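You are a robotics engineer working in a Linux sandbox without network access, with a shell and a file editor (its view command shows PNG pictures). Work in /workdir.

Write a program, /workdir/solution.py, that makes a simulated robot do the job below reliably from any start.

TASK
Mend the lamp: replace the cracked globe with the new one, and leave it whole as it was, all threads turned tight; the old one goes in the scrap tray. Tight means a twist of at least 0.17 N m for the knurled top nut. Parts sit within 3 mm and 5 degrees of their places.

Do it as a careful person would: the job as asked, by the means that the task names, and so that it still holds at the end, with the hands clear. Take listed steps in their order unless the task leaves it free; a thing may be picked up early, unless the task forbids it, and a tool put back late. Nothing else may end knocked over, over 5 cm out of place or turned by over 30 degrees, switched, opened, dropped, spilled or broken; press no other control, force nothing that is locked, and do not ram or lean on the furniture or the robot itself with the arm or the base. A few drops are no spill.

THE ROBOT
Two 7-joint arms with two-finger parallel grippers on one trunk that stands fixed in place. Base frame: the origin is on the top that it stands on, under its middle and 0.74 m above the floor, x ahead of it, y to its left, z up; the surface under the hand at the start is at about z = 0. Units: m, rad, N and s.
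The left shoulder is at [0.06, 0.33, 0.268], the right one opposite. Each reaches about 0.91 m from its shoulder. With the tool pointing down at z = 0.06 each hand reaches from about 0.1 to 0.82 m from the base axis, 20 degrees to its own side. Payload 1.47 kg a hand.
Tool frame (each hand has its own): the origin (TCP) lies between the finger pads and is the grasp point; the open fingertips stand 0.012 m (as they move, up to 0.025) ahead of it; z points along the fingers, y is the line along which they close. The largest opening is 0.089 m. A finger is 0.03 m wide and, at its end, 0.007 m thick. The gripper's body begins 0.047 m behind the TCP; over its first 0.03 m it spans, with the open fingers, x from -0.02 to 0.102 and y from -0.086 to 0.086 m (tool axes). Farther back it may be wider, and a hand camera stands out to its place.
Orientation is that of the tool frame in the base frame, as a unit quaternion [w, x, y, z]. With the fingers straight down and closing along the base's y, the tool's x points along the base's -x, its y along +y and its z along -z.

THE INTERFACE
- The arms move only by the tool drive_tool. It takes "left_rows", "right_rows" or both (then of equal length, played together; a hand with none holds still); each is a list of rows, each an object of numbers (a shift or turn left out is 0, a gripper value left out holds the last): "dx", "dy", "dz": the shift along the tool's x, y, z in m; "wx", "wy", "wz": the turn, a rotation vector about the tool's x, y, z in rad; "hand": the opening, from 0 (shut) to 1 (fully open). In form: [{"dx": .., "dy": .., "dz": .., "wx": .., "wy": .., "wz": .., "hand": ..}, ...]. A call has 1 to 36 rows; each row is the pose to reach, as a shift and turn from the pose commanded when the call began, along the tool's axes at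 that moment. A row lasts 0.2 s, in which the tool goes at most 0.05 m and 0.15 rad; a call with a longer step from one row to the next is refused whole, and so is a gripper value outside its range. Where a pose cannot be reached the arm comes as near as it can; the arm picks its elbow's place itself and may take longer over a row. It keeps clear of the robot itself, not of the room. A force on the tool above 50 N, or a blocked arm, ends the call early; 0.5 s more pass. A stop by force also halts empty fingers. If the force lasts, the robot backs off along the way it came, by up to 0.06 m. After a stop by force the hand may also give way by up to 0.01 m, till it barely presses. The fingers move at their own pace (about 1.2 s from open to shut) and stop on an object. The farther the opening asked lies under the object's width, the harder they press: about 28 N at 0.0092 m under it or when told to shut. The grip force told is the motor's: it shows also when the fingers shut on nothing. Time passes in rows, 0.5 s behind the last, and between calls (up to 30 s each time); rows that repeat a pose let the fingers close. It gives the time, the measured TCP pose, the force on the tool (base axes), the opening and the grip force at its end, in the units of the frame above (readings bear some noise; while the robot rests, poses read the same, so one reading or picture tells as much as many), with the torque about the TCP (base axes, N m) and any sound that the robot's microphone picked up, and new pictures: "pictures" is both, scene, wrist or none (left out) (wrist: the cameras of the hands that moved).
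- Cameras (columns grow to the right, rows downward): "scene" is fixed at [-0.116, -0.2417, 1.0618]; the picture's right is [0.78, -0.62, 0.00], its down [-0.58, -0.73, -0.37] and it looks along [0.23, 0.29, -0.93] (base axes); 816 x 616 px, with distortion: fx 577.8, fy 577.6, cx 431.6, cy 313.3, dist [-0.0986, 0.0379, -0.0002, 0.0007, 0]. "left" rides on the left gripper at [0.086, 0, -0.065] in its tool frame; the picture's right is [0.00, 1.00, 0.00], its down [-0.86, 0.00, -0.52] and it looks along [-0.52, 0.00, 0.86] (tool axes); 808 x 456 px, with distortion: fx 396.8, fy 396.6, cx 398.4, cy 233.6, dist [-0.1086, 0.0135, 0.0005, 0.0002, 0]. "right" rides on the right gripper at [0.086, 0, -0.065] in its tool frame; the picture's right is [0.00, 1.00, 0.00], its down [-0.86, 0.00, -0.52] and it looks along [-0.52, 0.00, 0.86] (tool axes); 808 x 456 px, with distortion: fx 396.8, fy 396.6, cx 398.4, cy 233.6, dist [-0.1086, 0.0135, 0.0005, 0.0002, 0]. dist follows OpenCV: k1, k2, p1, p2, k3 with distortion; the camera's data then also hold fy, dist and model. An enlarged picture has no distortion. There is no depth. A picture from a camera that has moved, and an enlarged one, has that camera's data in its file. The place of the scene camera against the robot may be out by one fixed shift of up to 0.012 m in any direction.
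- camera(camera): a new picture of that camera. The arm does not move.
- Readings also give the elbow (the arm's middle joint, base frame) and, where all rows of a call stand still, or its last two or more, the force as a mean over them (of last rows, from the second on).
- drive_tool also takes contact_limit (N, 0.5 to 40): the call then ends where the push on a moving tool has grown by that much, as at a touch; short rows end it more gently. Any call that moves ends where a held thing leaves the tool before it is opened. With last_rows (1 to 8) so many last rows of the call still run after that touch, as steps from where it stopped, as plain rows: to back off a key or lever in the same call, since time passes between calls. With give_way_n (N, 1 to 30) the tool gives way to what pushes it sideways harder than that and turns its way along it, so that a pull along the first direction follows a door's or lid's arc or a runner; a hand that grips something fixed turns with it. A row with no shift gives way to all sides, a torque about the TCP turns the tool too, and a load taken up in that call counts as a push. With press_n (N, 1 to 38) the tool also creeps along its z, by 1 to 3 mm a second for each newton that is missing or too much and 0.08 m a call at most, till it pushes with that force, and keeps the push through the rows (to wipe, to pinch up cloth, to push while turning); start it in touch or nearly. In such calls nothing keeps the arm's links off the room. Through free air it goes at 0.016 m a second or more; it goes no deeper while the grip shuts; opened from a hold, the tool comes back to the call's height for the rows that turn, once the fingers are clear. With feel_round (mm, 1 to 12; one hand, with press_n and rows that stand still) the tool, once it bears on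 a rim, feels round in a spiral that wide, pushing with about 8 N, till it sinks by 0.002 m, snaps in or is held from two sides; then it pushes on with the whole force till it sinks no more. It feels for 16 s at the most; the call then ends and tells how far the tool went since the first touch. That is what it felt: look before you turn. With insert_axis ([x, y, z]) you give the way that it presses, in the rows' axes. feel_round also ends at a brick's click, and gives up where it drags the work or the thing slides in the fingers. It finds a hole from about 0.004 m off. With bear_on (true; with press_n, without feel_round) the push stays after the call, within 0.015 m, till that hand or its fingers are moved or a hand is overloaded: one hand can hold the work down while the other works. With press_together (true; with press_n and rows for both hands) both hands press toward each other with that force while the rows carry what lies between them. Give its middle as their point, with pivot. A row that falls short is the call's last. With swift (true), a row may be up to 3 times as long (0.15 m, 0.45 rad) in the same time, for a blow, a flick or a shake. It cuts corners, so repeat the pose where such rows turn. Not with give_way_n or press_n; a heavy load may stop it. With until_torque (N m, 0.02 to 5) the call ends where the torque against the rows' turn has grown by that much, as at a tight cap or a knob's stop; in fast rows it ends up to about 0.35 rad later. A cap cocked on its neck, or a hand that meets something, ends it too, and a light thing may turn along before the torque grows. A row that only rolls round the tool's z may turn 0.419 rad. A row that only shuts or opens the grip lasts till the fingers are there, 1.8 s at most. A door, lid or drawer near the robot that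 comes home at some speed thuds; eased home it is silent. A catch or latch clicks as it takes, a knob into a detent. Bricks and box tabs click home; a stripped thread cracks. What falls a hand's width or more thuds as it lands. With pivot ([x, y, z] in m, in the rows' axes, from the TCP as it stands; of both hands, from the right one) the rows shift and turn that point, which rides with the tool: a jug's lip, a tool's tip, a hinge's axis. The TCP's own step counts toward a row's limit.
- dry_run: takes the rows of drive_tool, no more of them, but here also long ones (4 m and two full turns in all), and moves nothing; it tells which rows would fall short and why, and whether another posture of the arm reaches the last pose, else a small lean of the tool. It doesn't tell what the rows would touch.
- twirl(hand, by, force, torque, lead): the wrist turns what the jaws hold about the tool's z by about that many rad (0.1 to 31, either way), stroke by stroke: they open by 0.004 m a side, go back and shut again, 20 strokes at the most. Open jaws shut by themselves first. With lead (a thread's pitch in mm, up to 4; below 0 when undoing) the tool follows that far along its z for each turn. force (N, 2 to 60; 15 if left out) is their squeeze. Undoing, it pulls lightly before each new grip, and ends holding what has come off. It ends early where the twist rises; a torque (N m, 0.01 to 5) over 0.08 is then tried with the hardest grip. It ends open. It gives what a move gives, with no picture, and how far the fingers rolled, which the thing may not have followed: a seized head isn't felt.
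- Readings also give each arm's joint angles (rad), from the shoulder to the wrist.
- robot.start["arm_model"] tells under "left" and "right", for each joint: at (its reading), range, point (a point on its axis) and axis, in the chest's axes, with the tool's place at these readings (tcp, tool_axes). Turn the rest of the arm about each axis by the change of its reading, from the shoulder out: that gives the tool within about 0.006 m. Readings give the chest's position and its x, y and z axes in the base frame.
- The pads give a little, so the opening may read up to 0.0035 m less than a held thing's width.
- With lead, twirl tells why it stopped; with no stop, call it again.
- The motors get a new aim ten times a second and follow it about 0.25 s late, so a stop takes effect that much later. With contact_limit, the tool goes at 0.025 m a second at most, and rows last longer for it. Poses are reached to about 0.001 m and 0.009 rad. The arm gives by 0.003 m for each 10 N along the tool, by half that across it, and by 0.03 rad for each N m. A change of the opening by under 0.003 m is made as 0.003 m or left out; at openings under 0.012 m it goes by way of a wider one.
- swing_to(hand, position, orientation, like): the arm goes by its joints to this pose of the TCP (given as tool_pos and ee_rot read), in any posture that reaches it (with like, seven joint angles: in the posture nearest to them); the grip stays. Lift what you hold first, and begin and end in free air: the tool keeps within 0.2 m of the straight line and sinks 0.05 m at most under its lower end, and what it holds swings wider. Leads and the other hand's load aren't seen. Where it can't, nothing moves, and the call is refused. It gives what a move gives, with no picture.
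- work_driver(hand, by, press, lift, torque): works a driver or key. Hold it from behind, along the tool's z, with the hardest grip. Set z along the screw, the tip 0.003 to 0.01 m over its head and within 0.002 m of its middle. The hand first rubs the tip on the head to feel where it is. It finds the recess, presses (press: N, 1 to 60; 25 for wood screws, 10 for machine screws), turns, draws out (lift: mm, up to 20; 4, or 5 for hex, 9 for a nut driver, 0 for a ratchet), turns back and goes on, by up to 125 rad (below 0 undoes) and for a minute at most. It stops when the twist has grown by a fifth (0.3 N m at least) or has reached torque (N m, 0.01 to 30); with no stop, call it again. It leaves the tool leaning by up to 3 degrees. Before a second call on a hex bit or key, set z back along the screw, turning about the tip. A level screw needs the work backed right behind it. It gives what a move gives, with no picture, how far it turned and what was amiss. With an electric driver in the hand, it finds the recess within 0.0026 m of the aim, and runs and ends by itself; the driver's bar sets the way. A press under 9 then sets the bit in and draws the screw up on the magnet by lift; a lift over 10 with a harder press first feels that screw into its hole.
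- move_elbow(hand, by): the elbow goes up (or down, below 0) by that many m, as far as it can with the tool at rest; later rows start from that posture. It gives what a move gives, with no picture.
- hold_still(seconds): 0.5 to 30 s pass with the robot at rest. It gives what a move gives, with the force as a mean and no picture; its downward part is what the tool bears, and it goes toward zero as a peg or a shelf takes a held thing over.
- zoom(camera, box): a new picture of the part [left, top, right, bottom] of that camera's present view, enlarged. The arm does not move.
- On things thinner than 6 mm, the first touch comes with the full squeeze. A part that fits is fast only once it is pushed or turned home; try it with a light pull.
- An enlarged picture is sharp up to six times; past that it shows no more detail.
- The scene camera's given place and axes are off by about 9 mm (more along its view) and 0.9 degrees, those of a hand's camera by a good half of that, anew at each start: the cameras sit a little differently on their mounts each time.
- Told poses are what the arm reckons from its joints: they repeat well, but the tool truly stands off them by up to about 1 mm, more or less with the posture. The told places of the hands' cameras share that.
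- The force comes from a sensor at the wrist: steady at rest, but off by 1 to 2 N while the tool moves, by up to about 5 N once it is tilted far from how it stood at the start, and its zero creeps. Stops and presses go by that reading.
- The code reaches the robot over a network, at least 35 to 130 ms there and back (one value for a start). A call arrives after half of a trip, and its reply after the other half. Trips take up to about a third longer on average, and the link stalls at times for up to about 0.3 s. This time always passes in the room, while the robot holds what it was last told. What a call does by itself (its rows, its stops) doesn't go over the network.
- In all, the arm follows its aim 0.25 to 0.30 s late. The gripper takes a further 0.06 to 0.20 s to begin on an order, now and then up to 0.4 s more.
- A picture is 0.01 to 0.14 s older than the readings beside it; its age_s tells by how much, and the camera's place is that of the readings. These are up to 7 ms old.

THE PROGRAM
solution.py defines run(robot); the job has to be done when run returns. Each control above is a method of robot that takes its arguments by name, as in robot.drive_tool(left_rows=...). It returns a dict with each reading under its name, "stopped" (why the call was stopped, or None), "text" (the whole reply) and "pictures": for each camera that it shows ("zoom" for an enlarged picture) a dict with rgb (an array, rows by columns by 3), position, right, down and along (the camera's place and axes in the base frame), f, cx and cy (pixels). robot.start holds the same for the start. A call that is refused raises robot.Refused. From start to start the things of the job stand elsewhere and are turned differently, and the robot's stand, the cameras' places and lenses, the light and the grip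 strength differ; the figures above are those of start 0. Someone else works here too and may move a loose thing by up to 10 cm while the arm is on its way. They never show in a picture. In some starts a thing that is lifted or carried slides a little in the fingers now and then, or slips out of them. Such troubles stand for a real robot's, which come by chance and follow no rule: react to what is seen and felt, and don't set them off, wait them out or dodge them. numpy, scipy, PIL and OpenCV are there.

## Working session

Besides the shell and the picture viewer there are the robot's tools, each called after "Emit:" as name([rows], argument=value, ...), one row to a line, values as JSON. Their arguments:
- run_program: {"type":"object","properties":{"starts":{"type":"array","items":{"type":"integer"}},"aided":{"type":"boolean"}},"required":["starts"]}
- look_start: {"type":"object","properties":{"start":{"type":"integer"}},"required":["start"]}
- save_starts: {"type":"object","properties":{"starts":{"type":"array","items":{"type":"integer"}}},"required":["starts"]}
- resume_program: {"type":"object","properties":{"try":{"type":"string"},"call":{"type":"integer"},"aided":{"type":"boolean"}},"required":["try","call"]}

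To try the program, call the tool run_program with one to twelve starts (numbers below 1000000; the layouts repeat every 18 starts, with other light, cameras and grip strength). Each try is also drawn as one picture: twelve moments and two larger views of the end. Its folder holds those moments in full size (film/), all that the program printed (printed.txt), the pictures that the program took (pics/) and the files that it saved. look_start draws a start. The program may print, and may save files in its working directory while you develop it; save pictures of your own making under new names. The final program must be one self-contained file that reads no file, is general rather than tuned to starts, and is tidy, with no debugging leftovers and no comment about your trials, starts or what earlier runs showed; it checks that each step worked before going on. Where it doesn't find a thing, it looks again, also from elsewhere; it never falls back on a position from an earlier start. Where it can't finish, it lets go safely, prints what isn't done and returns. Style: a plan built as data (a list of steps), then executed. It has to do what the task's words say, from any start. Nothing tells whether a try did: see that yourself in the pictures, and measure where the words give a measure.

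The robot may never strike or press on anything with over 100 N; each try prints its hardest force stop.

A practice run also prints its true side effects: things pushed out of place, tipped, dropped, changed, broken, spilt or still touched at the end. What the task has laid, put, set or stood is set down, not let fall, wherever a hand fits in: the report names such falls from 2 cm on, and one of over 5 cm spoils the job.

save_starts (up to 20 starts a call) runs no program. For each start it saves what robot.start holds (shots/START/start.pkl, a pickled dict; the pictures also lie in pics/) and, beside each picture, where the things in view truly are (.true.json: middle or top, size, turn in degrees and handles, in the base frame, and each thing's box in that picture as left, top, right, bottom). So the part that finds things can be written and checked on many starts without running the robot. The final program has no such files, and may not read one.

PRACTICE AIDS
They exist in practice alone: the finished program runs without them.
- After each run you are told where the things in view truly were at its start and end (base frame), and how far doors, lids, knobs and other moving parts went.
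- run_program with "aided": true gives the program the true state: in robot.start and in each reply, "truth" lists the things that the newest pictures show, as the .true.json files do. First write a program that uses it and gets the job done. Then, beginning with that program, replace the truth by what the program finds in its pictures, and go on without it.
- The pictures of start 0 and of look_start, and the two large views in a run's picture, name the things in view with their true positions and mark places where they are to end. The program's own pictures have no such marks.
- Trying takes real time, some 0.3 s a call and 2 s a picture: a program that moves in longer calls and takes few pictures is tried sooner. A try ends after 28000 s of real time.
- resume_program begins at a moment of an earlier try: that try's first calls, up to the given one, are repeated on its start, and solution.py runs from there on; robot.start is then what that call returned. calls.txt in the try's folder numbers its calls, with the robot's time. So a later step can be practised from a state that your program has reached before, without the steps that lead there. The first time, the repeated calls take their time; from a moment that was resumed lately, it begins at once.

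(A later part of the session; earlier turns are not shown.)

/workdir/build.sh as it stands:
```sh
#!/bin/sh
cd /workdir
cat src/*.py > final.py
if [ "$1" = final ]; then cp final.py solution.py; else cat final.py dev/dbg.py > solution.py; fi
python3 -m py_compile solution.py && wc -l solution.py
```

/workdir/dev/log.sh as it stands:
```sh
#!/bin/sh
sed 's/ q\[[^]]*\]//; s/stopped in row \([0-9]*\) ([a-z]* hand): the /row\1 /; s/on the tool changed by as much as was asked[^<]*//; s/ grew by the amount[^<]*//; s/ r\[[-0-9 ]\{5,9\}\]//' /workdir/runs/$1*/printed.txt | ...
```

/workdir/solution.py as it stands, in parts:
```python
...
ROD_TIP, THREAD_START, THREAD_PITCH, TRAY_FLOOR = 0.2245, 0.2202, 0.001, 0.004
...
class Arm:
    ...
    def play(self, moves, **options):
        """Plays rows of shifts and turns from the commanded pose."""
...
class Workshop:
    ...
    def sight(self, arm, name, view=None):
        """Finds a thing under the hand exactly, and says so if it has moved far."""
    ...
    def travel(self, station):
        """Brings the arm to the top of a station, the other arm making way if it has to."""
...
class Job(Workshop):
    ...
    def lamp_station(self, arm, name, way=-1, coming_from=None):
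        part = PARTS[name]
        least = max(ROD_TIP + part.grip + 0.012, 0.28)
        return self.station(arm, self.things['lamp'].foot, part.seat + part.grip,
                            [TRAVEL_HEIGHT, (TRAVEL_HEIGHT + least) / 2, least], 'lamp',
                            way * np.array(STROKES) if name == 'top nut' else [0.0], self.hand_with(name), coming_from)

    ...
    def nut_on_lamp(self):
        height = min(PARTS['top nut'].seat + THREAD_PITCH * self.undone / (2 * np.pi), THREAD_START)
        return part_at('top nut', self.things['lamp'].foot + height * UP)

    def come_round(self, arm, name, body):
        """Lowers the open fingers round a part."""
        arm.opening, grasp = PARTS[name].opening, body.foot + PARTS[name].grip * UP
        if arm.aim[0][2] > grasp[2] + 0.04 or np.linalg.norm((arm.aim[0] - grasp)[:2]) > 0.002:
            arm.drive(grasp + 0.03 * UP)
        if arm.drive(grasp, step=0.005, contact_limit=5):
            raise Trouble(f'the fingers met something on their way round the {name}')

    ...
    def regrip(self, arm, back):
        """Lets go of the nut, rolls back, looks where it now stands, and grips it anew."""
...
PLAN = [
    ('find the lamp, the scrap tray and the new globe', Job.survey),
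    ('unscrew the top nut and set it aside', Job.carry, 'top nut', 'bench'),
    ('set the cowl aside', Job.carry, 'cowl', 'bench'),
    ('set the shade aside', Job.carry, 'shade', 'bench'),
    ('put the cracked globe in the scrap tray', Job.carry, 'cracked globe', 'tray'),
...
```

```bash
cd /workdir; cat dev/ex7.py dev/ex8.py | cut -c1-260; tail -60 runs/011*/printed.txt | cut -c1-250
```

```text
def T(rep,n):
    for t in rep.get('truth') or []:
        if n in t['name'] and 'centre' in t: return t
def run(robot):
    a=Arm(robot,'right',[]); k=Kin(robot.start,'right') if 'arm_model' in robot.start else None
    L=np.array([0.4385,-0.198,0]); Y=np.radians(19)
    def brief(tag,rep):
        if tag!='move': print(tag,rep['time'],rep['right_tool_pos'],rep['right_ft_force'],rep['right_ft_torque'],rep['right_grip_width'],[(n,t['centre'],t['yaw'],t['tilt']) for n in a.names for t in [T(rep,n)] if t],(rep['stopped'] or '')[:30])
    a.show=brief; a.names=('tank',)
    def shots(tag):
        a.snap(tag); a.snap(tag+'_z',box=[200,60,560,400])
    a.move(L+[0.15,0,0.30],down(Y,0)); a.move(L+[0.15,0,0.20],down(Y,-0.75)); shots('bare_side'); a.move(L+[0.15,0,0.30],down(Y,0))
    a.move(L+[0,0,0.34],down(Y))
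    for n,P,zt,zb,op,high,first in [('new',[0.407,0.001,0],0.088,0.094,1.0,0.33,0.02),('shade',[0.2696,0.0494,0],0.0527,0.157,0.72,0.31,0.06),('cowl',[0.5202,-0.07,0],0.0241,0.2,0.8,0.29,0.028),('nut',[0.3402,-0.0507,0],0.027,0.2205,0.5,0.28,0.007)]:
        P=np.array(P); a.names=(n,'tank')
        a.move(P+[0,0,high],down(Y),hand=op); a.move(P+[0,0,zt+0.05]); 
        if n=='new': shots('new_table')
        a.move(P+[0,0,zt],step=0.02); a.grip(0.0)
        a.move(P+[0,0,high]); a.move(L+[0,0,high]); shots(n+'_held')
        seat=zt+zb
        for off in [0.003,0.002,0.001,0.0]:
            O=L+[off*0.6,off*0.8,0]
            a.move(O+[0,0,seat+first],step=0.02)
            if off==0.003: shots(n+'_near')
            rep=a.move(O+[0,0,seat-0.003],step=0.004,contact_limit=3,tag='%s off %.0f seat %.4f'%(n,off*1e3,seat))
            if rep['right_tool_pos'][2]<seat+0.0015: break
            a.move(np.r_[a.p[:2],seat+first],step=0.02)
        if n=='nut': break
        a.grip(op); a.move(L+[0,0,high],step=0.03,tag='up'); shots(n+'_placed')
    rep=robot.drive_tool(right_rows=[{}]*3+[{'wz':-0.3*i} for i in range(1,8)],press_n=4); brief('back',rep)
    rep=robot.drive_tool(right_rows=[{}]+[{'wz':0.3*i} for i in range(1,15)],press_n=4,until_torque=0.08); brief('on',rep)
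    rep=robot.drive_tool(right_rows=[{'dz':-0.001*i} for i in range(1,8)],contact_limit=6); brief('pull',rep)
def T(rep,n):
    for t in rep.get('truth') or []:
        if n in t['name'] and 'centre' in t: return t
def run(robot):
    a=Arm(robot,'right',[])
    L=np.array([0.4387,-0.198,0]); Y=np.radians(19)
    def brief(tag,rep):
        if tag!='move': print(tag,rep['right_tool_pos'],rep['right_ft_force'],rep['right_ft_torque'],rep['right_grip_width'],[(t['centre'],t['yaw'],t['tilt']) for n in ('nut','tank') for t in [T(rep,n)] if t],(rep['stopped'] or '')[:30],[l for l in rep['text']
    a.show=brief
    a.snap('x')
    a.move(L+[0,0,0.255],down(Y),step=0.02)
    rep=a.move(L+[0,0,0.243],step=0.002,contact_limit=3,tag='down')
    def turn(n,step,**kw):
        for i in range(n):
            rep=robot.drive_tool(right_rows=[{'wz':step/2},{'wz':step}],**kw); brief('%s %s'%(step,kw),rep)
    turn(4,-0.2,press_n=4)
    turn(6,0.4,press_n=4)
    turn(8,-0.4,press_n=5)
    rep=robot.drive_tool(right_rows=[{'dz':-0.001*i} for i in range(1,8)],contact_limit=8); brief('pull',rep)
down [0.4399, -0.1977, 0.2467] [1.1, 1.6, -0.7] [-0.08, -0.12, -0.02] 0.0231 [([0.439, -0.198, 0.23], 87.0, 0), ([0.439, -0.198, 0.112], 136.0, 0)] stopped in row 7 (right hand): []
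-0.2 {'press_n': 4} [0.4396, -0.1982, 0.2466] [-2.3, -1.3, 7.4] [-0.11, 0.0, -0.22] 0.0231 [([0.439, -0.199, 0.23], 97.0, 0), ([0.439, -0.199, 0.112], 144.0, 0)]  []
-0.2 {'press_n': 4} [0.4388, -0.1977, 0.2465] [-1.0, 0.2, 2.6] [-0.03, -0.06, -0.23] 0.0231 [([0.438, -0.199, 0.23], 107.0, 0), ([0.438, -0.199, 0.112], 155.0, 0)]  []
-0.2 {'press_n': 4} [0.4391, -0.1975, 0.2464] [-0.6, -0.2, 4.8] [-0.09, 0.0, -0.28] 0.0231 [([0.439, -0.198, 0.23], 119.0, 0), ([0.439, -0.198, 0.112], 166.0, 0)]  []
-0.2 {'press_n': 4} [0.4389, -0.1981, 0.2464] [-0.2, 0.3, 3.7] [-0.06, -0.05, -0.21] 0.0231 [([0.439, -0.199, 0.23], 130.0, 0), ([0.439, -0.199, 0.112], 177.0, 0)]  []
0.4 {'press_n': 4} [0.4392, -0.1982, 0.2463] [-0.3, 0.3, 3.3] [-0.1, -0.06, 0.02] 0.0231 [([0.439, -0.199, 0.229], 108.0, 0), ([0.439, -0.199, 0.112], 177.0, 0)]  []
0.4 {'press_n': 4} [0.4395, -0.1986, 0.246] [-1.1, -2.2, 3.8] [-0.13, -0.1, 0.03] 0.0231 [([0.439, -0.199, 0.229], 85.0, 0), ([0.439, -0.199, 0.112], 177.0, 0)]  []
0.4 {'press_n': 4} [0.4396, -0.1987, 0.246] [-0.5, -2.5, 3.4] [-0.1, -0.07, 0.02] 0.0231 [([0.439, -0.199, 0.229], 62.0, 0), ([0.439, -0.199, 0.112], 177.0, 0)]  []
0.4 {'press_n': 4} [0.4396, -0.1993, 0.2459] [-0.4, -1.7, 3.4] [-0.06, -0.03, 0.03] 0.0231 [([0.439, -0.199, 0.229], 39.0, 0), ([0.439, -0.199, 0.112], 177.0, 0)]  []
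0.4 {'press_n': 4} [0.4394, -0.1996, 0.2458] [-1.2, -1.2, 2.6] [-0.07, -0.07, 0.02] 0.0231 [([0.439, -0.199, 0.229], 16.0, 0), ([0.439, -0.199, 0.112], 177.0, 0)]  []
0.4 {'press_n': 4} [0.4389, -0.1996, 0.2458] [-0.6, -2.2, 3.3] [-0.33, -0.02, -0.02] 0.0231 [([0.439, -0.199, 0.229], -7.0, 0), ([0.439, -0.199, 0.112], 177.0, 0)]  []
-0.4 {'press_n': 5} [0.4393, -0.1994, 0.2459] [-1.4, -2.3, 5.3] [-0.07, 0.0, -0.02] 0.0231 [([0.439, -0.199, 0.229], 16.0, 0), ([0.439, -0.199, 0.112], 177.0, 0)]  []
-0.4 {'press_n': 5} [0.4394, -0.1992, 0.246] [-1.6, -1.5, 5.3] [-0.09, -0.02, -0.02] 0.0231 [([0.439, -0.199, 0.229], 39.0, 0), ([0.439, -0.199, 0.112], 177.0, 0)]  []
-0.4 {'press_n': 5} [0.4392, -0.199, 0.2459] [0.8, -1.8, 4.2] [-0.09, -0.01, -0.03] 0.0231 [([0.439, -0.199, 0.229], 62.0, 0), ([0.439, -0.199, 0.112], 177.0, 0)]  []
-0.4 {'press_n': 5} [0.4392, -0.1988, 0.246] [2.0, 0.5, 2.1] [-0.05, -0.05, -0.02] 0.0231 [([0.439, -0.199, 0.229], 85.0, 0), ([0.439, -0.199, 0.112], 177.0, 0)]  []
-0.4 {'press_n': 5} [0.4391, -0.1985, 0.246] [-0.8, -0.2, 5.2] [-0.08, 0.02, -0.01] 0.0231 [([0.439, -0.199, 0.229], 108.0, 0), ([0.439, -0.199, 0.112], 177.0, 0)]  []
-0.4 {'press_n': 5} [0.4391, -0.1978, 0.2461] [-0.7, -0.2, 5.5] [-0.08, -0.03, -0.01] 0.0231 [([0.439, -0.199, 0.23], 131.0, 0), ([0.439, -0.199, 0.112], 177.0, 0)]  []
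-0.4 {'press_n': 5} [0.439, -0.1976, 0.2461] [-1.8, -0.9, 5.0] [-0.06, -0.06, -0.01] 0.0231 [([0.439, -0.199, 0.23], 154.0, 0), ([0.439, -0.199, 0.112], 177.0, 0)]  []
-0.4 {'press_n': 5} [0.4386, -0.1977, 0.2461] [-1.8, -1.4, 5.3] [-0.03, -0.02, -0.01] 0.0231 [([0.439, -0.199, 0.23], 177.0, 0), ([0.439, -0.199, 0.112], 177.0, 0)]  []
pull [0.4388, -0.1982, 0.2513] [-0.4, 0.4, -1.4] [-0.07, -0.07, 0.0] 0.0231 [([0.439, -0.199, 0.235], 177.0, 0), ([0.439, -0.199, 0.112], 177.0, 0)]  []
```

```bash
cd /workdir; cat > dev/exp1.py <<'E'

def _exp(job):
    station = min((job.lamp_station(arm, 'top nut', 1) for arm in job.arms), key=job.reluctance)
    arm = station.arm
    job.travel(station); job.sight(arm, 'lamp'); job.come_round(arm, 'top nut', job.nut_on_lamp()); job.regrip(arm, 0.0)
    def stroke(angle, step=0.3, **o):
        n = int(np.ceil(abs(angle) / step))
        arm.play(np.outer(np.arange(1, n + 1) / n, [0, 0, angle / 2 / np.pi * THREAD_PITCH, 0, 0, angle]), **o); job.undone -= angle
    print('--- pieces, no press')
    for k in range(8): stroke(0.5)
    job.regrip(arm, -4.0)
    for name, o in (('plain', {}), ('give', dict(give_way_n=1.5)), ('give1', dict(give_way_n=1.0))):
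        print('---', name)
        for k in range(2):
            stroke(4.0, **o); job.regrip(arm, -4.0)
PLAN[9] = ('exp', _exp)
E
./build.sh; cat dev/exp1.py >> solution.py
```

```text
1510 solution.py
```

Emit:
resume_program(try="015_start2", call=164, aided=true)

```text
start 2: the program ran to its end; ended at 425 s after 51 calls; force stops 0; side effects: lamp tank was pushed out of place; lamp nut is still touched; picture: runs/017_start2/film.png
truly, at the start (base frame, m): new globe middle [0.407, 0.001, 0.04], turned 32.0 degrees; lamp shade middle [0.438, -0.198, 0.179], turned 135.0 degrees; vent cowl middle [0.438, -0.198, 0.207], turned 135.0 degrees; knurled top nut middle [0.438, -0.198, 0.224], turned 135.0 degrees; cracked globe middle [0.438, -0.198, 0.134], turned 135.0 degrees; scrap tray top [0.587, -0.428, 0.004], turned 137.0 degrees; lamp leaflet middle [0.31, -0.516, 0.133], turned 133.0 degrees; lamp tank middle [0.438, -0.198, 0.112], turned 135.0 degrees; scrap tray middle [0.587, -0.428, 0.02], turned 137.0 degrees
truly, at the end (base frame, m): new globe middle [0.444, -0.207, 0.233], turned -17.0 degrees; lamp shade middle [0.444, -0.207, 0.278], turned 143.0 degrees; vent cowl middle [0.444, -0.207, 0.306], turned 71.0 degrees; knurled top nut middle [0.444, -0.207, 0.324], turned -68.0 degrees; cracked globe middle [0.586, -0.426, 0.044], turned 104.0 degrees; scrap tray top [0.587, -0.428, 0.004], turned 137.0 degrees; lamp tank middle [0.443, -0.207, 0.212], turned 120.0 degrees; lamp leaflet middle [0.31, -0.516, 0.133], turned 133.0 degrees; scrap tray middle [0.587, -0.428, 0.02], turned 137.0 degrees
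ws14 wz4.00  p[442.8 -208.1 243.1] e[-0.6 0.7 -0.1] r[-1 2 -4] w23.1 F[-0.8 0.4 -0.6] T-0.01 q[-0.25 -0.27 0.52 2.24 0.14 1.15 2.62]
  #201 t401 r rows13 wz-4.00  p[442.4 -208.1 243.0] e[-1.0 0.7 -0.2] r[1 -4 -1] w35.6 F[-0.7 0.5 -0.8] T0.00 q[0.22 -0.24 0.08 2.25 0.02 1.13 -1.28]
  #202 camera {'camera': 'right'}
    fit lamp v[37] foot[443.1 -208.8 0.0] d[-0.3 -0.0 0.0] tilt[-0 -0] found 0.72
  #203 t402 r rows1 wz-0.00  p[442.4 -208.0 243.0] e[-0.7 0.8 -0.2] r[1 -4 -1] w35.6 F[-0.5 0.3 -1.0] T0.00 q[0.22 -0.24 0.08 2.25 0.02 1.13 -1.28]
  #204 t404 r rows1 wz0.00  p[442.7 -207.9 243.0] e[-0.4 0.9 -0.2] r[3 -3 -3] w23.7 F[1.2 0.8 -0.8] T-0.03 q[0.22 -0.24 0.08 2.25 0.02 1.13 -1.28]
--- give1
  #205 t407 r rows14 wz4.00  p[442.6 -208.0 242.3] e[-0.5 0.8 -0.2] r[-1 4 -0] w23.1 F[-0.5 0.5 -0.9] T0.02 q[-0.21 -0.26 0.48 2.24 0.13 1.14 2.62]
  #206 t411 r rows13 wz-4.00  p[442.5 -207.9 242.5] e[-0.6 0.9 -0.0] r[1 4 3] w35.6 F[-0.5 0.5 -1.0] T0.00 q[0.24 -0.23 0.06 2.24 0.02 1.13 -1.28]
  #207 camera {'camera': 'right'}
    fit lamp v[38] foot[443.2 -209.0 0.0] d[0.0 -0.2 0.0] tilt[-0 -0] found 0.71
  #208 t412 r rows1 wz0.00  p[442.5 -208.0 242.4] e[-0.7 1.0 -0.1] r[1 4 -1] w35.6 F[-0.5 0.5 -1.0] T0.00 q[0.24 -0.23 0.06 2.24 0.02 1.13 -1.28]
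  #209 t413 r rows1 wz0.00  p[442.7 -207.9 242.5] e[-0.5 1.1 -0.0] r[1 4 -1] w23.1 F[0.7 0.7 -0.8] T-0.01 q[0.24 -0.23 0.06 2.24 0.02 1.13 -1.28]
  #210 t417 r rows14 wz4.00  p[442.7 -207.9 241.8] e[-0.5 1.1 -0.1] r[-0 0 3] w23.1 F[-0.4 0.6 -0.8] T-0.03 q[-0.19 -0.26 0.46 2.25 0.13 1.14 2.63]
  #211 t420 r rows13 wz-4.00  p[442.2 -208.4 241.8] e[-1.0 0.6 -0.1] r[-1 4 4] w35.6 F[-0.8 0.7 -0.7] T0.01 q[0.26 -0.23 0.04 2.24 0.01 1.13 -1.28]
  #212 camera {'camera': 'right'}
    fit lamp v[39] foot[443.2 -209.1 0.0] d[0.0 -0.1 0.0] tilt[-0 -0] found 0.71
  #213 t422 r rows1 wz0.00  p[442.1 -208.4 241.8] e[-1.1 0.7 -0.1] r[-1 4 3] w35.6 F[-0.7 0.6 -0.8] T0.00 q[0.26 -0.23 0.04 2.25 0.01 1.13 -1.28]
  #214 t423 r rows1 wz0.00  p[442.6 -208.3 241.9] e[-0.6 0.8 -0.0] r[-1 1 3] w23.1 F[1.5 0.8 -0.8] T-0.02 q[0.26 -0.23 0.04 2.25 0.01 1.13 -1.28]
==== step 10 take the hands clear at call 214
  #215 t425 r rows3 wz0.00  p[443.4 -207.3 341.6] e[0.2 1.8 1.6] r[-3 6 3] w23.1 F[-0.6 0.5 -10.7] T0.00 q[0.26 -0.25 0.04 1.98 0.01 1.42 -1.28] <new [443 -207 233] y-17 t0> <shade [444 -207 278] y143 t0> <cowl [444 -207 306] y71 t0> <nut [443 -207 324] y-68 t0> <tank [443 -207 212] y120 t0>
The lamp is mended.
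real 183 cpu 4 sim 425.0 pics 40
```

```bash
cd /workdir; dev/log.sh 017_start2 300 | sed 's/<\(new\|shade\|cowl\)[^>]*>//g' | cut -c1-200
```

```text
 travel right cost 3.9 roll 4.0
  #165 t341 r swing  p[439.1 -197.7 339.7] e[0.3 0.1 -0.3] w45.2 F[-0.5 0.4 -0.6] T0.00
  #166 camera {'camera': 'right'}
    fit lamp v[31] foot[439.1 -197.8 -0.0] d[0.3 -0.0 -0.0] tilt[-0 -0] found 0.83
  #167 t343 r rows2 wz0.00  p[438.6 -197.7 276.9] e[-0.5 0.1 0.5] w45.2 F[-0.3 0.6 -0.5] T0.00
  #168 t344 r rows6 wz-0.00 {'contact': 5} p[439.1 -197.7 246.0] e[0.0 0.1 -0.4] w45.2 F[-0.5 0.4 -0.7] T0.00
  #169 t346 r rows3 wz0.00  p[439.1 -197.8 245.9] e[0.0 0.0 -0.5] w36.0 F[-0.5 0.4 -0.5] T0.00
  #170 camera {'camera': 'right'}
    fit lamp v[32] foot[439.1 -198.0 -0.0] d[-0.0 -0.2 0.0] tilt[-0 -0] found 0.72
  #171 t347 r rows1 wz-0.00  p[439.1 -197.8 245.9] e[0.0 0.2 -0.5] w36.0 F[-0.4 0.5 -0.6] T0.00
  #172 t349 r rows1 wz0.00  p[438.9 -197.8 245.9] e[-0.2 0.2 -0.5] w24.1 F[-1.3 0.4 -0.5] T-0.01
--- pieces, no press
  #173 t350 r rows2 wz0.50  p[438.3 -197.9 245.8] e[-0.8 0.1 -0.5] w24.1 F[-2.5 1.3 0.2] T0.03
  #174 t351 r rows2 wz0.50  p[438.8 -197.8 246.0] e[-0.3 0.2 -0.2] w24.1 F[-2.7 1.7 -0.6] T0.02
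  #175 t352 r rows2 wz0.50  p[439.0 -197.9 245.8] e[-0.1 0.1 -0.3] w24.1 F[-2.3 2.5 -0.4] T0.02 <nut [441 -198 229] y-25 t0>
  #176 t353 r rows2 wz0.50  p[439.1 -198.0 245.7] e[0.0 0.0 -0.3] w23.1 F[-0.1 2.6 -0.7] T0.02 
  #177 t354 r rows2 wz0.50  p[439.8 -198.3 245.9] e[0.7 -0.3 -0.1] w23.1 F[0.6 2.6 -0.8] T-0.01  
  #178 t355 r rows2 wz0.50  p[439.5 -197.8 245.8] e[0.4 0.2 -0.1] w23.1 F[1.5 1.6 -0.7] T-0.01
  #179 t356 r rows2 wz0.50  p[439.7 -198.1 245.8] e[0.6 -0.1 -0.0] w23.1 F[1.9 1.6 -1.0] T-0.01
  #180 t357 r rows2 wz0.50  p[440.1 -198.2 245.6] e[1.0 -0.2 -0.1] w23.1 F[2.2 0.9 -0.8] T0.01
  #181 t360 r rows13 wz-4.00  p[438.8 -198.1 245.3] e[-0.3 -0.1 -0.4] w35.6 F[0.2 0.4 -0.3] T-0.01  
  #182 camera {'camera': 'right'}
    fit lamp v[33] foot[441.5 -198.0 -0.0] d[2.4 0.1 0.0] tilt[0 -0] found 0.71
  #183 t362 r rows3 wz0.00  p[441.2 -198.5 245.0] e[-0.3 -0.5 -0.7] w35.6 F[-0.5 0.2 -0.8] T0.00
  #184 t363 r rows1 wz0.00  p[441.2 -198.5 244.9] e[-0.3 -0.5 -0.8] w23.7 F[-0.9 0.3 -0.5] T-0.02
--- plain
  #185 t367 r rows14 wz4.00  p[441.8 -198.2 244.7] e[0.3 -0.2 -0.4] w23.1 F[1.3 -1.1 -0.6] T0.00  <tank [442 -199 113] y133 t0>
  #186 t370 r rows13 wz-4.00  p[441.5 -197.7 244.9] e[0.0 0.3 -0.2] w35.6 F[-0.3 0.4 -0.6] T0.00  <nut [442 -200 228] y-27 t0>
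  #187 camera {'camera': 'right'}
    fit lamp v[34] foot[442.6 -200.5 -0.0] d[1.1 -2.5 0.0] tilt[-0 -0] found 0.70
  #188 t372 r rows3 wz-0.00  p[442.6 -200.5 244.5] e[0.0 -0.0 -0.6] w35.6 F[-0.5 0.3 -1.0] T0.00
  #189 t373 r rows1 wz0.00  p[442.2 -200.8 244.4] e[-0.4 -0.3 -0.7] w23.1 F[-2.7 -0.3 -0.7] T-0.01 
  #190 t377 r rows14 wz4.00  p[442.9 -201.5 244.6] e[0.3 -1.0 0.1] w23.1 F[1.1 -0.9 -0.8] T0.00    <nut [442 -203 228] y108 t0> <tank [443 -203 113] y127 t0>
  #191 t380 r rows13 wz-4.00  p[442.5 -200.9 244.4] e[-0.1 -0.4 -0.1] w35.6 F[-0.5 0.2 -1.0] T0.00
  #192 camera {'camera': 'right'}
    fit lamp v[35] foot[444.0 -204.9 0.0] d[1.4 -4.4 0.0] tilt[0 -0] found 0.73
  #193 t382 r rows5 wz-0.00  p[443.6 -205.1 244.5] e[-0.4 -0.2 0.0] w35.6 F[-0.4 0.6 -0.8] T0.00
  #194 t383 r rows1 wz0.00  p[443.2 -205.3 244.4] e[-0.8 -0.4 -0.1] w23.7 F[-1.9 0.2 -0.7] T-0.02 
--- give
  #195 t387 r rows14 wz4.00  p[443.0 -204.8 244.1] e[-1.0 0.1 0.3] w23.1 F[0.8 -1.8 -0.8] T0.00    <nut [442 -206 227] y-118 t1> <tank [442 -207 113] y120 t1>
  #196 t390 r rows13 wz-4.00  p[442.7 -204.3 243.7] e[-1.3 0.6 -0.1] w35.6 F[-1.0 0.2 -0.9] T0.00  <nut [443 -208 226] y-117 t0>
  #197 camera {'camera': 'right'}
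    fit lamp v[36] foot[443.4 -208.8 0.0] d[-0.6 -4.0 0.0] tilt[-0 -0] found 0.70
  #198 t392 r rows5 wz-0.00  p[441.8 -207.8 243.8] e[-1.6 1.0 -0.0] w35.6 F[-0.5 0.5 -0.9] T0.00
  #199 t394 r rows1 wz0.00  p[442.7 -207.7 243.8] e[-0.7 1.1 -0.0] w23.7 F[-1.4 0.3 -0.6] T-0.02
  #200 t397 r rows14 wz4.00  p[442.8 -208.1 243.1] e[-0.6 0.7 -0.1] w23.1 F[-0.8 0.4 -0.6] T-0.01
  #201 t401 r rows13 wz-4.00  p[442.4 -208.1 243.0] e[-1.0 0.7 -0.2] w35.6 F[-0.7 0.5 -0.8] T0.00
  #202 camera {'camera': 'right'}
    fit lamp v[37] foot[443.1 -208.8 0.0] d[-0.3 -0.0 0.0] tilt[-0 -0] found 0.72
  #203 t402 r rows1 wz-0.00  p[442.4 -208.0 243.0] e[-0.7 0.8 -0.2] w35.6 F[-0.5 0.3 -1.0] T0.00
  #204 t404 r rows1 wz0.00  p[442.7 -207.9 243.0] e[-0.4 0.9 -0.2] w23.7 F[1.2 0.8 -0.8] T-0.03
--- give1
  #205 t407 r rows14 wz4.00  p[442.6 -208.0 242.3] e[-0.5 0.8 -0.2] w23.1 F[-0.5 0.5 -0.9] T0.02
  #206 t411 r rows13 wz-4.00  p[442.5 -207.9 242.5] e[-0.6 0.9 -0.0] w35.6 F[-0.5 0.5 -1.0] T0.00
  #207 camera {'camera': 'right'}
    fit lamp v[38] foot[443.2 -209.0 0.0] d[0.0 -0.2 0.0] tilt[-0 -0] found 0.71
  #208 t412 r rows1 wz0.00  p[442.5 -208.0 242.4] e[-0.7 1.0 -0.1] w35.6 F[-0.5 0.5 -1.0] T0.00
  #209 t413 r rows1 wz0.00  p[442.7 -207.9 242.5] e[-0.5 1.1 -0.0] w23.1 F[0.7 0.7 -0.8] T-0.01
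  #210 t417 r rows14 wz4.00  p[442.7 -207.9 241.8] e[-0.5 1.1 -0.1] w23.1 F[-0.4 0.6 -0.8] T-0.03
  #211 t420 r rows13 wz-4.00  p[442.2 -208.4 241.8] e[-1.0 0.6 -0.1] w35.6 F[-0.8 0.7 -0.7] T0.01
  #212 camera {'camera': 'right'}
    fit lamp v[39] foot[443.2 -209.1 0.0] d[0.0 -0.1 0.0] tilt[-0 -0] found 0.71
  #213 t422 r rows1 wz0.00  p[442.1 -208.4 241.8] e[-1.1 0.7 -0.1] w35.6 F[-0.7 0.6 -0.8] T0.00
  #214 t423 r rows1 wz0.00  p[442.6 -208.3 241.9] e[-0.6 0.8 -0.0] w23.1 F[1.5 0.8 -0.8] T-0.02
==== step 10 take the hands clear at call 214
  #215 t425 r rows3 wz0.00  p[443.4 -207.3 341.6] e[0.2 1.8 1.6] w23.1 F[-0.6 0.5 -10.7] T0.00    <nut [443 -207 324] y-68 t0> <tank [443 -207 212] y120 t0>
The lamp is mended.
real 183 cpu 4 sim 425.0 pics 40
```

```bash
cd /workdir && ./build.sh && wc -l src/*.py && cat src/a_head.py src/b_shapes.py src/h_arm.py
```

```text
1510 solution.py
   46 src/a_head.py
  153 src/b_shapes.py
  165 src/c_vision.py
   68 src/d_search.py
   99 src/e_chain.py
   52 src/f_room.py
  119 src/g_route.py
  132 src/h_arm.py
  200 src/i_job.py
  376 src/j_work.py
 1410 total
"""Mend the lamp: strip it, swap the cracked globe for the new one, and build it up again."""
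import itertools
from collections import namedtuple

import cv2
import numpy as np
from scipy import ndimage
from scipy.sparse.csgraph import dijkstra
from scipy.spatial.transform import Rotation

UP = np.array([0.0, 0.0, 1.0])
DOWNWARD = np.diag([-1.0, 1.0, -1.0])
CIRCLE = np.array([(np.cos(a), np.sin(a)) for a in np.arange(20) * np.pi / 10])


class Trouble(Exception):
    """A step did not work out as it should."""


def unit(v):
    return v / np.linalg.norm(v, axis=-1, keepdims=True)


def turned(rotvec):
    return Rotation.from_rotvec(rotvec).as_matrix()


def roll_between(axes, other_axes):
    turn = axes.T @ other_axes
    return np.arctan2(turn[1, 0], turn[0, 0])


def ramp(x, low, high):
    return np.clip((x - low) / (high - low), 0, 1)


def frame_of(axis):
    """Three axes as columns, the last along the given one."""
    first = unit(np.cross([0, 1, 0] if abs(axis[1]) < 0.9 else [1, 0, 0], axis))
    return np.column_stack([first, np.cross(axis, first), axis])


def fingertip(width):
    """How far the fingertips stand ahead of the TCP at this opening."""
    return np.sqrt(0.055 ** 2 - (width / 2 - 0.009) ** 2) - 0.030


# ---------------------------------------------------------------- shapes

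WOOD, GREEN, BRASS, SLATE, GLASS, AMBER, BLUE, RED, STEEL = range(9)


class Solid:
    """A body of revolution. Its outline is (radius, height) in mm, anticlockwise; creases are corners that show."""

    def __init__(self, colour, outline, creases=()):
        self.colour = colour
        self.r, self.z = np.array(outline, float).T / 1000
        self.radius, self.height, self.bore = self.r.max(), self.z.max(), self.r.min()
        self.crease = np.isin(np.arange(len(outline)), creases)
        self.dr, self.dz = np.roll(self.r, -1) - self.r, np.roll(self.z, -1) - self.z
        section = np.zeros((int(self.height * 4000) + 5, int(self.radius * 4000) + 5), np.uint8)
        cv2.fillPoly(section, [np.round(np.c_[self.r, self.z] * 4000 + [0, 2]).astype(np.int32)], 1)
        self.section = cv2.erode(section, np.ones((5, 5), np.uint8)).astype(bool)

    def holds(self, points):
        row = np.clip(points[..., 2] * 4000 + 2.5, 0, self.section.shape[0] - 1).astype(int)
        column = np.minimum(np.hypot(points[..., 0], points[..., 1]) * 4000 + 0.5, self.section.shape[1] - 1)
        return self.section[row, column.astype(int)]

    def edges(self, eye):
        """Points and tangents of the lines that an eye sees on it, all in its own frame."""
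        reach, bearing = np.hypot(eye[0], eye[1]), np.arctan2(eye[1], eye[0])
        points, tangents = [], []
        for i in np.flatnonzero(self.r > 0.001):
            angle = np.linspace(0, 2 * np.pi, int(24 + 1200 * self.r[i]), endpoint=False)
            before, after = (self.dz[k] * (reach * np.cos(angle - bearing) - self.r[i])
                             > self.dr[k] * (eye[2] - self.z[i]) for k in (i - 1, i))
            angle = angle[(before | after) if self.crease[i] else (before != after)]
            points.append(np.c_[self.r[i] * np.cos(angle), self.r[i] * np.sin(angle), self.z[i] + 0 * angle])
            tangents.append(np.c_[-np.sin(angle), np.cos(angle), 0 * angle])
        for i in np.flatnonzero((self.dz > 0.001) & (self.r > 0.001)):
            graze = (self.r[i] + self.dr[i] / self.dz[i] * (eye[2] - self.z[i])) / max(reach, 1e-6)
            count = int(1 + np.hypot(self.dr[i], self.dz[i]) / 0.004)
            for angle in bearing + np.array([1, -1]) * np.arccos(graze) if abs(graze) < 1 else ():
                flat = np.array([np.cos(angle), np.sin(angle), 0])
                side = self.dr[i] * flat + self.dz[i] * UP
                points.append(self.r[i] * flat + self.z[i] * UP + np.outer((np.arange(count) + 0.5) / count, side))
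                tangents.append(np.tile(unit(side), (count, 1)))
        return np.vstack(points), np.vstack(tangents)


class Body:
    """Solids that move as one, each as (solid, height of its foot), with the place of the foot and the axis."""

    def __init__(self, solids, foot, axis=UP):
        self.solids, self.foot, self.axis = solids, np.array(foot, float), np.array(axis, float)
        self.radius = max(solid.radius for solid, _ in solids)
        self.height = max(solid.height + lift for solid, lift in solids)
        self.colour = solids[0][0].colour
        self.hollow = min(solid.bore for solid, _ in solids) > 0.01

    @property
    def middle(self):
        return self.foot + self.axis * self.height / 2

    def moved(self, shift, turn=(0, 0, 0)):
        axis = turned(turn) @ self.axis if np.any(turn) else self.axis
        return Body(self.solids, self.middle + shift - axis * self.height / 2, axis)

    def hides(self, points, eye):
        """Which of the points it hides from the eye."""
        axes = frame_of(self.axis)
        start, way = (points - self.foot) @ axes, unit(eye - points) @ axes
        steps = np.cumsum(np.linspace(0.0005, 0.004, 120))
        path = start[:, None] + way[:, None] * steps[:, None]
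        return np.any([solid.holds(path - lift * UP).any(1) for solid, lift in self.solids], 0)

    def edges(self, eye):
        """Points, tangents, outward directions and colours of its lines."""
        axes = frame_of(self.axis)
        found = []
        for solid, lift in self.solids:
            points, tangents = solid.edges((eye - self.foot) @ axes - lift * UP)
            outward = points - UP * solid.height / 2
            found.append(((points + lift * UP) @ axes.T + self.foot, tangents @ axes.T, outward @ axes.T,
                          np.full(len(points), solid.colour)))
        return [np.concatenate(column) for column in zip(*found)]

    def rings(self, radii, heights):
        ring = CIRCLE @ frame_of(self.axis)[:, :2].T
        return self.foot + np.multiply.outer(radii, ring) + np.multiply.outer(heights, self.axis)[:, None]

    def drums(self):
        """Upright cylinders that hold it, as (x, y, radius, bottom, top)."""
        if self.axis[2] < 0.95:
            return [(*self.middle[:2], np.hypot(self.radius, self.height / 2), 0, self.middle[2] + self.radius)]
        return [(*self.foot[:2], solid.radius, self.foot[2] + lift, self.foot[2] + lift + solid.height)
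                for solid, lift in self.solids]

    def mouths(self):
        return self.rings([self.solids[0][0].bore] * 2, [0, self.height])

    def patches(self):
        """Convex sets of points that draw it from the foot up, each with its colour."""
        for solid, lift in self.solids:
            rings = self.rings(solid.r, solid.z + lift)
            for i in np.flatnonzero(solid.dz > 0):
                yield solid.colour, rings[i:i + 2].reshape(-1, 3)


class Tray(Body):
    """The scrap tray, as a block turned by a yaw."""
    axis, radius, height, hollow, colour = UP, 0.107, 0.04, False, BLUE

    def __init__(self, foot, yaw):
        self.foot, self.yaw = np.array(foot, float), yaw

    def moved(self, shift, turn=(0, 0, 0)):
        return Tray(self.foot + shift, self.yaw + turn[2])

    def drums(self):
        return [(*self.foot[:2], self.radius, 0, self.height)]

    def patches(self):
        corners = np.array(list(itertools.product((-0.084, 0.084), (-0.064, 0.064), (0, self.height))))
        yield BLUE, self.foot + corners @ turned(self.yaw * UP).T


TANK = Solid(GREEN, [(0, 0), (60, 0), (60, 32), (56.5, 45), (44, 55), (20, 63), (0, 63)])
GALLERY = Solid(BRASS, [(0, 0), (20, 0), (20, 26.5), (35, 26.5), (35, 39), (32, 39), (32, 31), (0, 31)], (4, 5))
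ROD = Solid(STEEL, [(0, 0), (3, 0), (3, 127), (1.6, 130.5), (0, 130.5)])
GLOBE = [(26, 0), (29, 0), (29, 80), (26, 80)]
NEW_GLOBE, OLD_GLOBE = Solid(GLASS, GLOBE, (2, 3)), Solid(AMBER, GLOBE, (2, 3))
SHADE = Solid(GREEN, [(3.8, 0), (59, 0), (59, 1.2), (22, 27), (22, 43), (3.8, 43)], (4, 5))
COWL = Solid(SLATE, [(3.8, 0), (27, 0), (27, 8.9), (10, 14), (3.8, 14)], (2, 4))
NUT = Solid(BRASS, [(0, 0), (12.2, 0), (12.3, 11.7), (7.3, 19), (0, 19)], (2,))


# Heights of a part's foot on the lamp (seat), where it first meets the lamp on its way down (entry), how far over
# its seat it may seem to stand and yet be home (leeway), and the height of the TCP over its foot (grip);
# the width that the jaws read on it, and the opening to go round it with.
Part = namedtuple('Part', 'solid seat entry leeway grip width opening')
PARTS = {
    'cracked globe': Part(OLD_GLOBE, 0.094, 0.103, 0.003, 0.088, 0.057, 0.089),
    'new globe': Part(NEW_GLOBE, 0.094, 0.103, 0.003, 0.088, 0.057, 0.089),
    'shade': Part(SHADE, 0.157, 0.185, 0.006, 0.0527, 0.0435, 0.068),
    'cowl': Part(COWL, 0.200, 0.2245, 0.006, 0.024, 0.0528, 0.074),
    'top nut': Part(NUT, 0.214, 0.2245, 0.0017, 0.0268, 0.024, 0.045),
}
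ROD_TIP, THREAD_START, THREAD_PITCH, TRAY_FLOOR = 0.2245, 0.2202, 0.001, 0.004


def lamp_with(names, foot):
    return Body([(TANK, 0), (GALLERY, 0.063), (ROD, 0.094)] + [PARTS[name][:2] for name in names], foot)


def part_at(name, foot, axis=UP):
    return Body([(PARTS[name].solid, 0)], foot, axis)

# ---------------------------------------------------------------- an arm

FULL_OPENING = 0.089
GIVE = 0.0006  # how far the commanded pose lies beyond the tool for each newton of a press
ROW_KEYS = ('dx', 'dy', 'dz', 'wx', 'wy', 'wz')


class Slipped(Trouble):
    """The held part has left the fingers."""


class Arm:
    """Moves one arm, and keeps what it holds (load: its name; held: its body in the tool frame)."""

    def __init__(self, robot, readings, side):
        self.robot, self.readings, self.side = robot, readings, side
        self.chain = Chain(robot.start, side)
        self.aim, self.opening = self.pose, self.width
        self.load, self.held, self.shunned = None, None, []

    def reading(self, name):
        return np.array(self.readings[f'{self.side}_{name}'], float)

    @property
    def pose(self):
        return self.reading('tool_pos'), Rotation.from_quat(np.roll(self.reading('ee_rot'), -1)).as_matrix()

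    @property
    def posture(self):
        return self.reading('joint angles')

    @property
    def width(self):
        return float(self.reading('grip_width'))

    @property
    def holding(self):
        position, axes = self.pose
        return part_at(self.load, position + axes @ self.held.foot, axes @ self.held.axis)

    def hold(self, name, body):
        position, axes = self.pose
        self.load, self.held = name, part_at(name, (body.foot - position) @ axes, body.axis @ axes)

    def extra_balls(self):
        return np.vstack([finger_balls(self.width)] + ([body_balls(self.held)] if self.load else []))

    def bulk(self):
        centres, radii, link = self.chain.bulk(self.posture[None], self.extra_balls())
        return np.c_[centres[0], radii], link

    def call(self, control, **arguments):
        """Makes a call and keeps track of the commanded pose (aim); tells whether a limit asked for ended it."""
        try:
            reply = getattr(self.robot, control)(**arguments)
        except self.robot.Refused as refusal:
            raise Trouble(f'the {self.side} arm refused a move: {refusal}')
        self.readings.update(reply)
        (position, axes), (wanted, wanted_axes), stopped = self.pose, self.aim, reply['stopped'] or ''
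        if 'measured' in stopped:
            self.aim = self.pose
        elif stopped or 'press_n' in arguments:
            depth = GIVE * max(self.reading('ft_force')[2], 0) * ('press_n' in arguments)
            self.aim = np.r_[wanted[:2], position[2] - depth], wanted_axes @ turned(roll_between(wanted_axes, axes) * UP)
        if self.load and self.width < 0.6 * PARTS[self.load].width:
            raise Slipped(f'the {self.load} slipped out of the fingers')
        if stopped and 'asked' not in stopped:
            raise Trouble(f'the {self.side} arm was stopped: {stopped}')
        return bool(stopped)

    def play(self, moves, **options):
        """Plays rows of shifts and turns from the commanded pose."""
        rows = [dict(zip(ROW_KEYS, map(float, move)), hand=self.opening / FULL_OPENING) for move in moves]
        position, axes = self.aim
        self.aim = position + axes @ moves[-1][:3], axes @ turned(moves[-1][3:])
        stopped = self.call('drive_tool', **{f'{self.side}_rows': rows}, **options)
        if np.any(moves) and not options:
            self.check_arrival()
        return stopped

    def check_arrival(self):
        (position, axes), (wanted, wanted_axes) = self.pose, self.aim
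        if np.linalg.norm(position - wanted) > 0.006 or np.linalg.norm(axes - wanted_axes) > 0.07:
            self.aim = self.pose
            self.shunned.append(self.posture)
            raise Trouble(f'the {self.side} arm fell short')
        if abs(position[2] - wanted[2]) > 0.0012:
            self.aim = np.r_[wanted[:2], position[2]], wanted_axes

    def drive(self, position, axes=None, step=0.04, **options):
        start, start_axes = self.aim
        turn = Rotation.from_matrix(start_axes.T @ (start_axes if axes is None else axes)).as_rotvec()
        count = int(min(36, 1 + max(np.linalg.norm(position - start) / step, np.linalg.norm(turn) / 0.13)))
        return self.play(np.outer(np.arange(1, count + 1) / count, np.r_[(position - start) @ start_axes, turn]),
                         **options)

    def rise_to(self, height, **options):
        return self.drive(np.r_[self.aim[0][:2], height], **options)

    def roll(self, angle, step=0.38, pauses=0, place=None, **options):
        """Rolls about the tool's z after some rows at rest; with a place, it goes there first."""
        count = int(np.clip(np.ceil(abs(angle) / step), 1, 36 - pauses))
        moves = np.zeros((pauses + count, 6))
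        moves[pauses:, 5] = angle * np.arange(1, count + 1) / count
        if place is not None:
            moves = np.insert(moves, pauses, 0, axis=0)
            moves[pauses:, :3] = (place - self.aim[0]) @ self.aim[1]
        return self.play(moves, **options)

    def set_jaws(self, opening):
        self.opening = opening
        self.play(np.zeros((1, 6)))

    def swing(self, goal):
        """Goes by the joints, in pieces along which the tool neither strays nor sinks much."""
        line = np.linspace(self.posture, goal, 25)
        places, axes = self.chain.pose(line)
        first = 0
        while first < len(line) - 1:
            for last in range(len(line) - 1, first, -1):
                piece = places[first:last + 1]
                stray = piece - np.linspace(piece[0], piece[-1], len(piece))
                if np.linalg.norm(stray, axis=1).max() < 0.12 and piece[:, 2].min() > piece[[0, -1], 2].min() - 0.03:
                    break
            quaternion = np.roll(Rotation.from_matrix(axes[last]).as_quat(), 1)
            self.call('swing_to', hand=self.side, position=places[last].tolist(), orientation=quaternion.tolist(),
                      like=line[last].tolist())
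            self.aim, first = (places[last], axes[last]), last
            self.check_arrival()
            if abs(self.posture - line[last]).max() > 0.4:
                raise Trouble(f'the {self.side} arm took another posture than planned')
```

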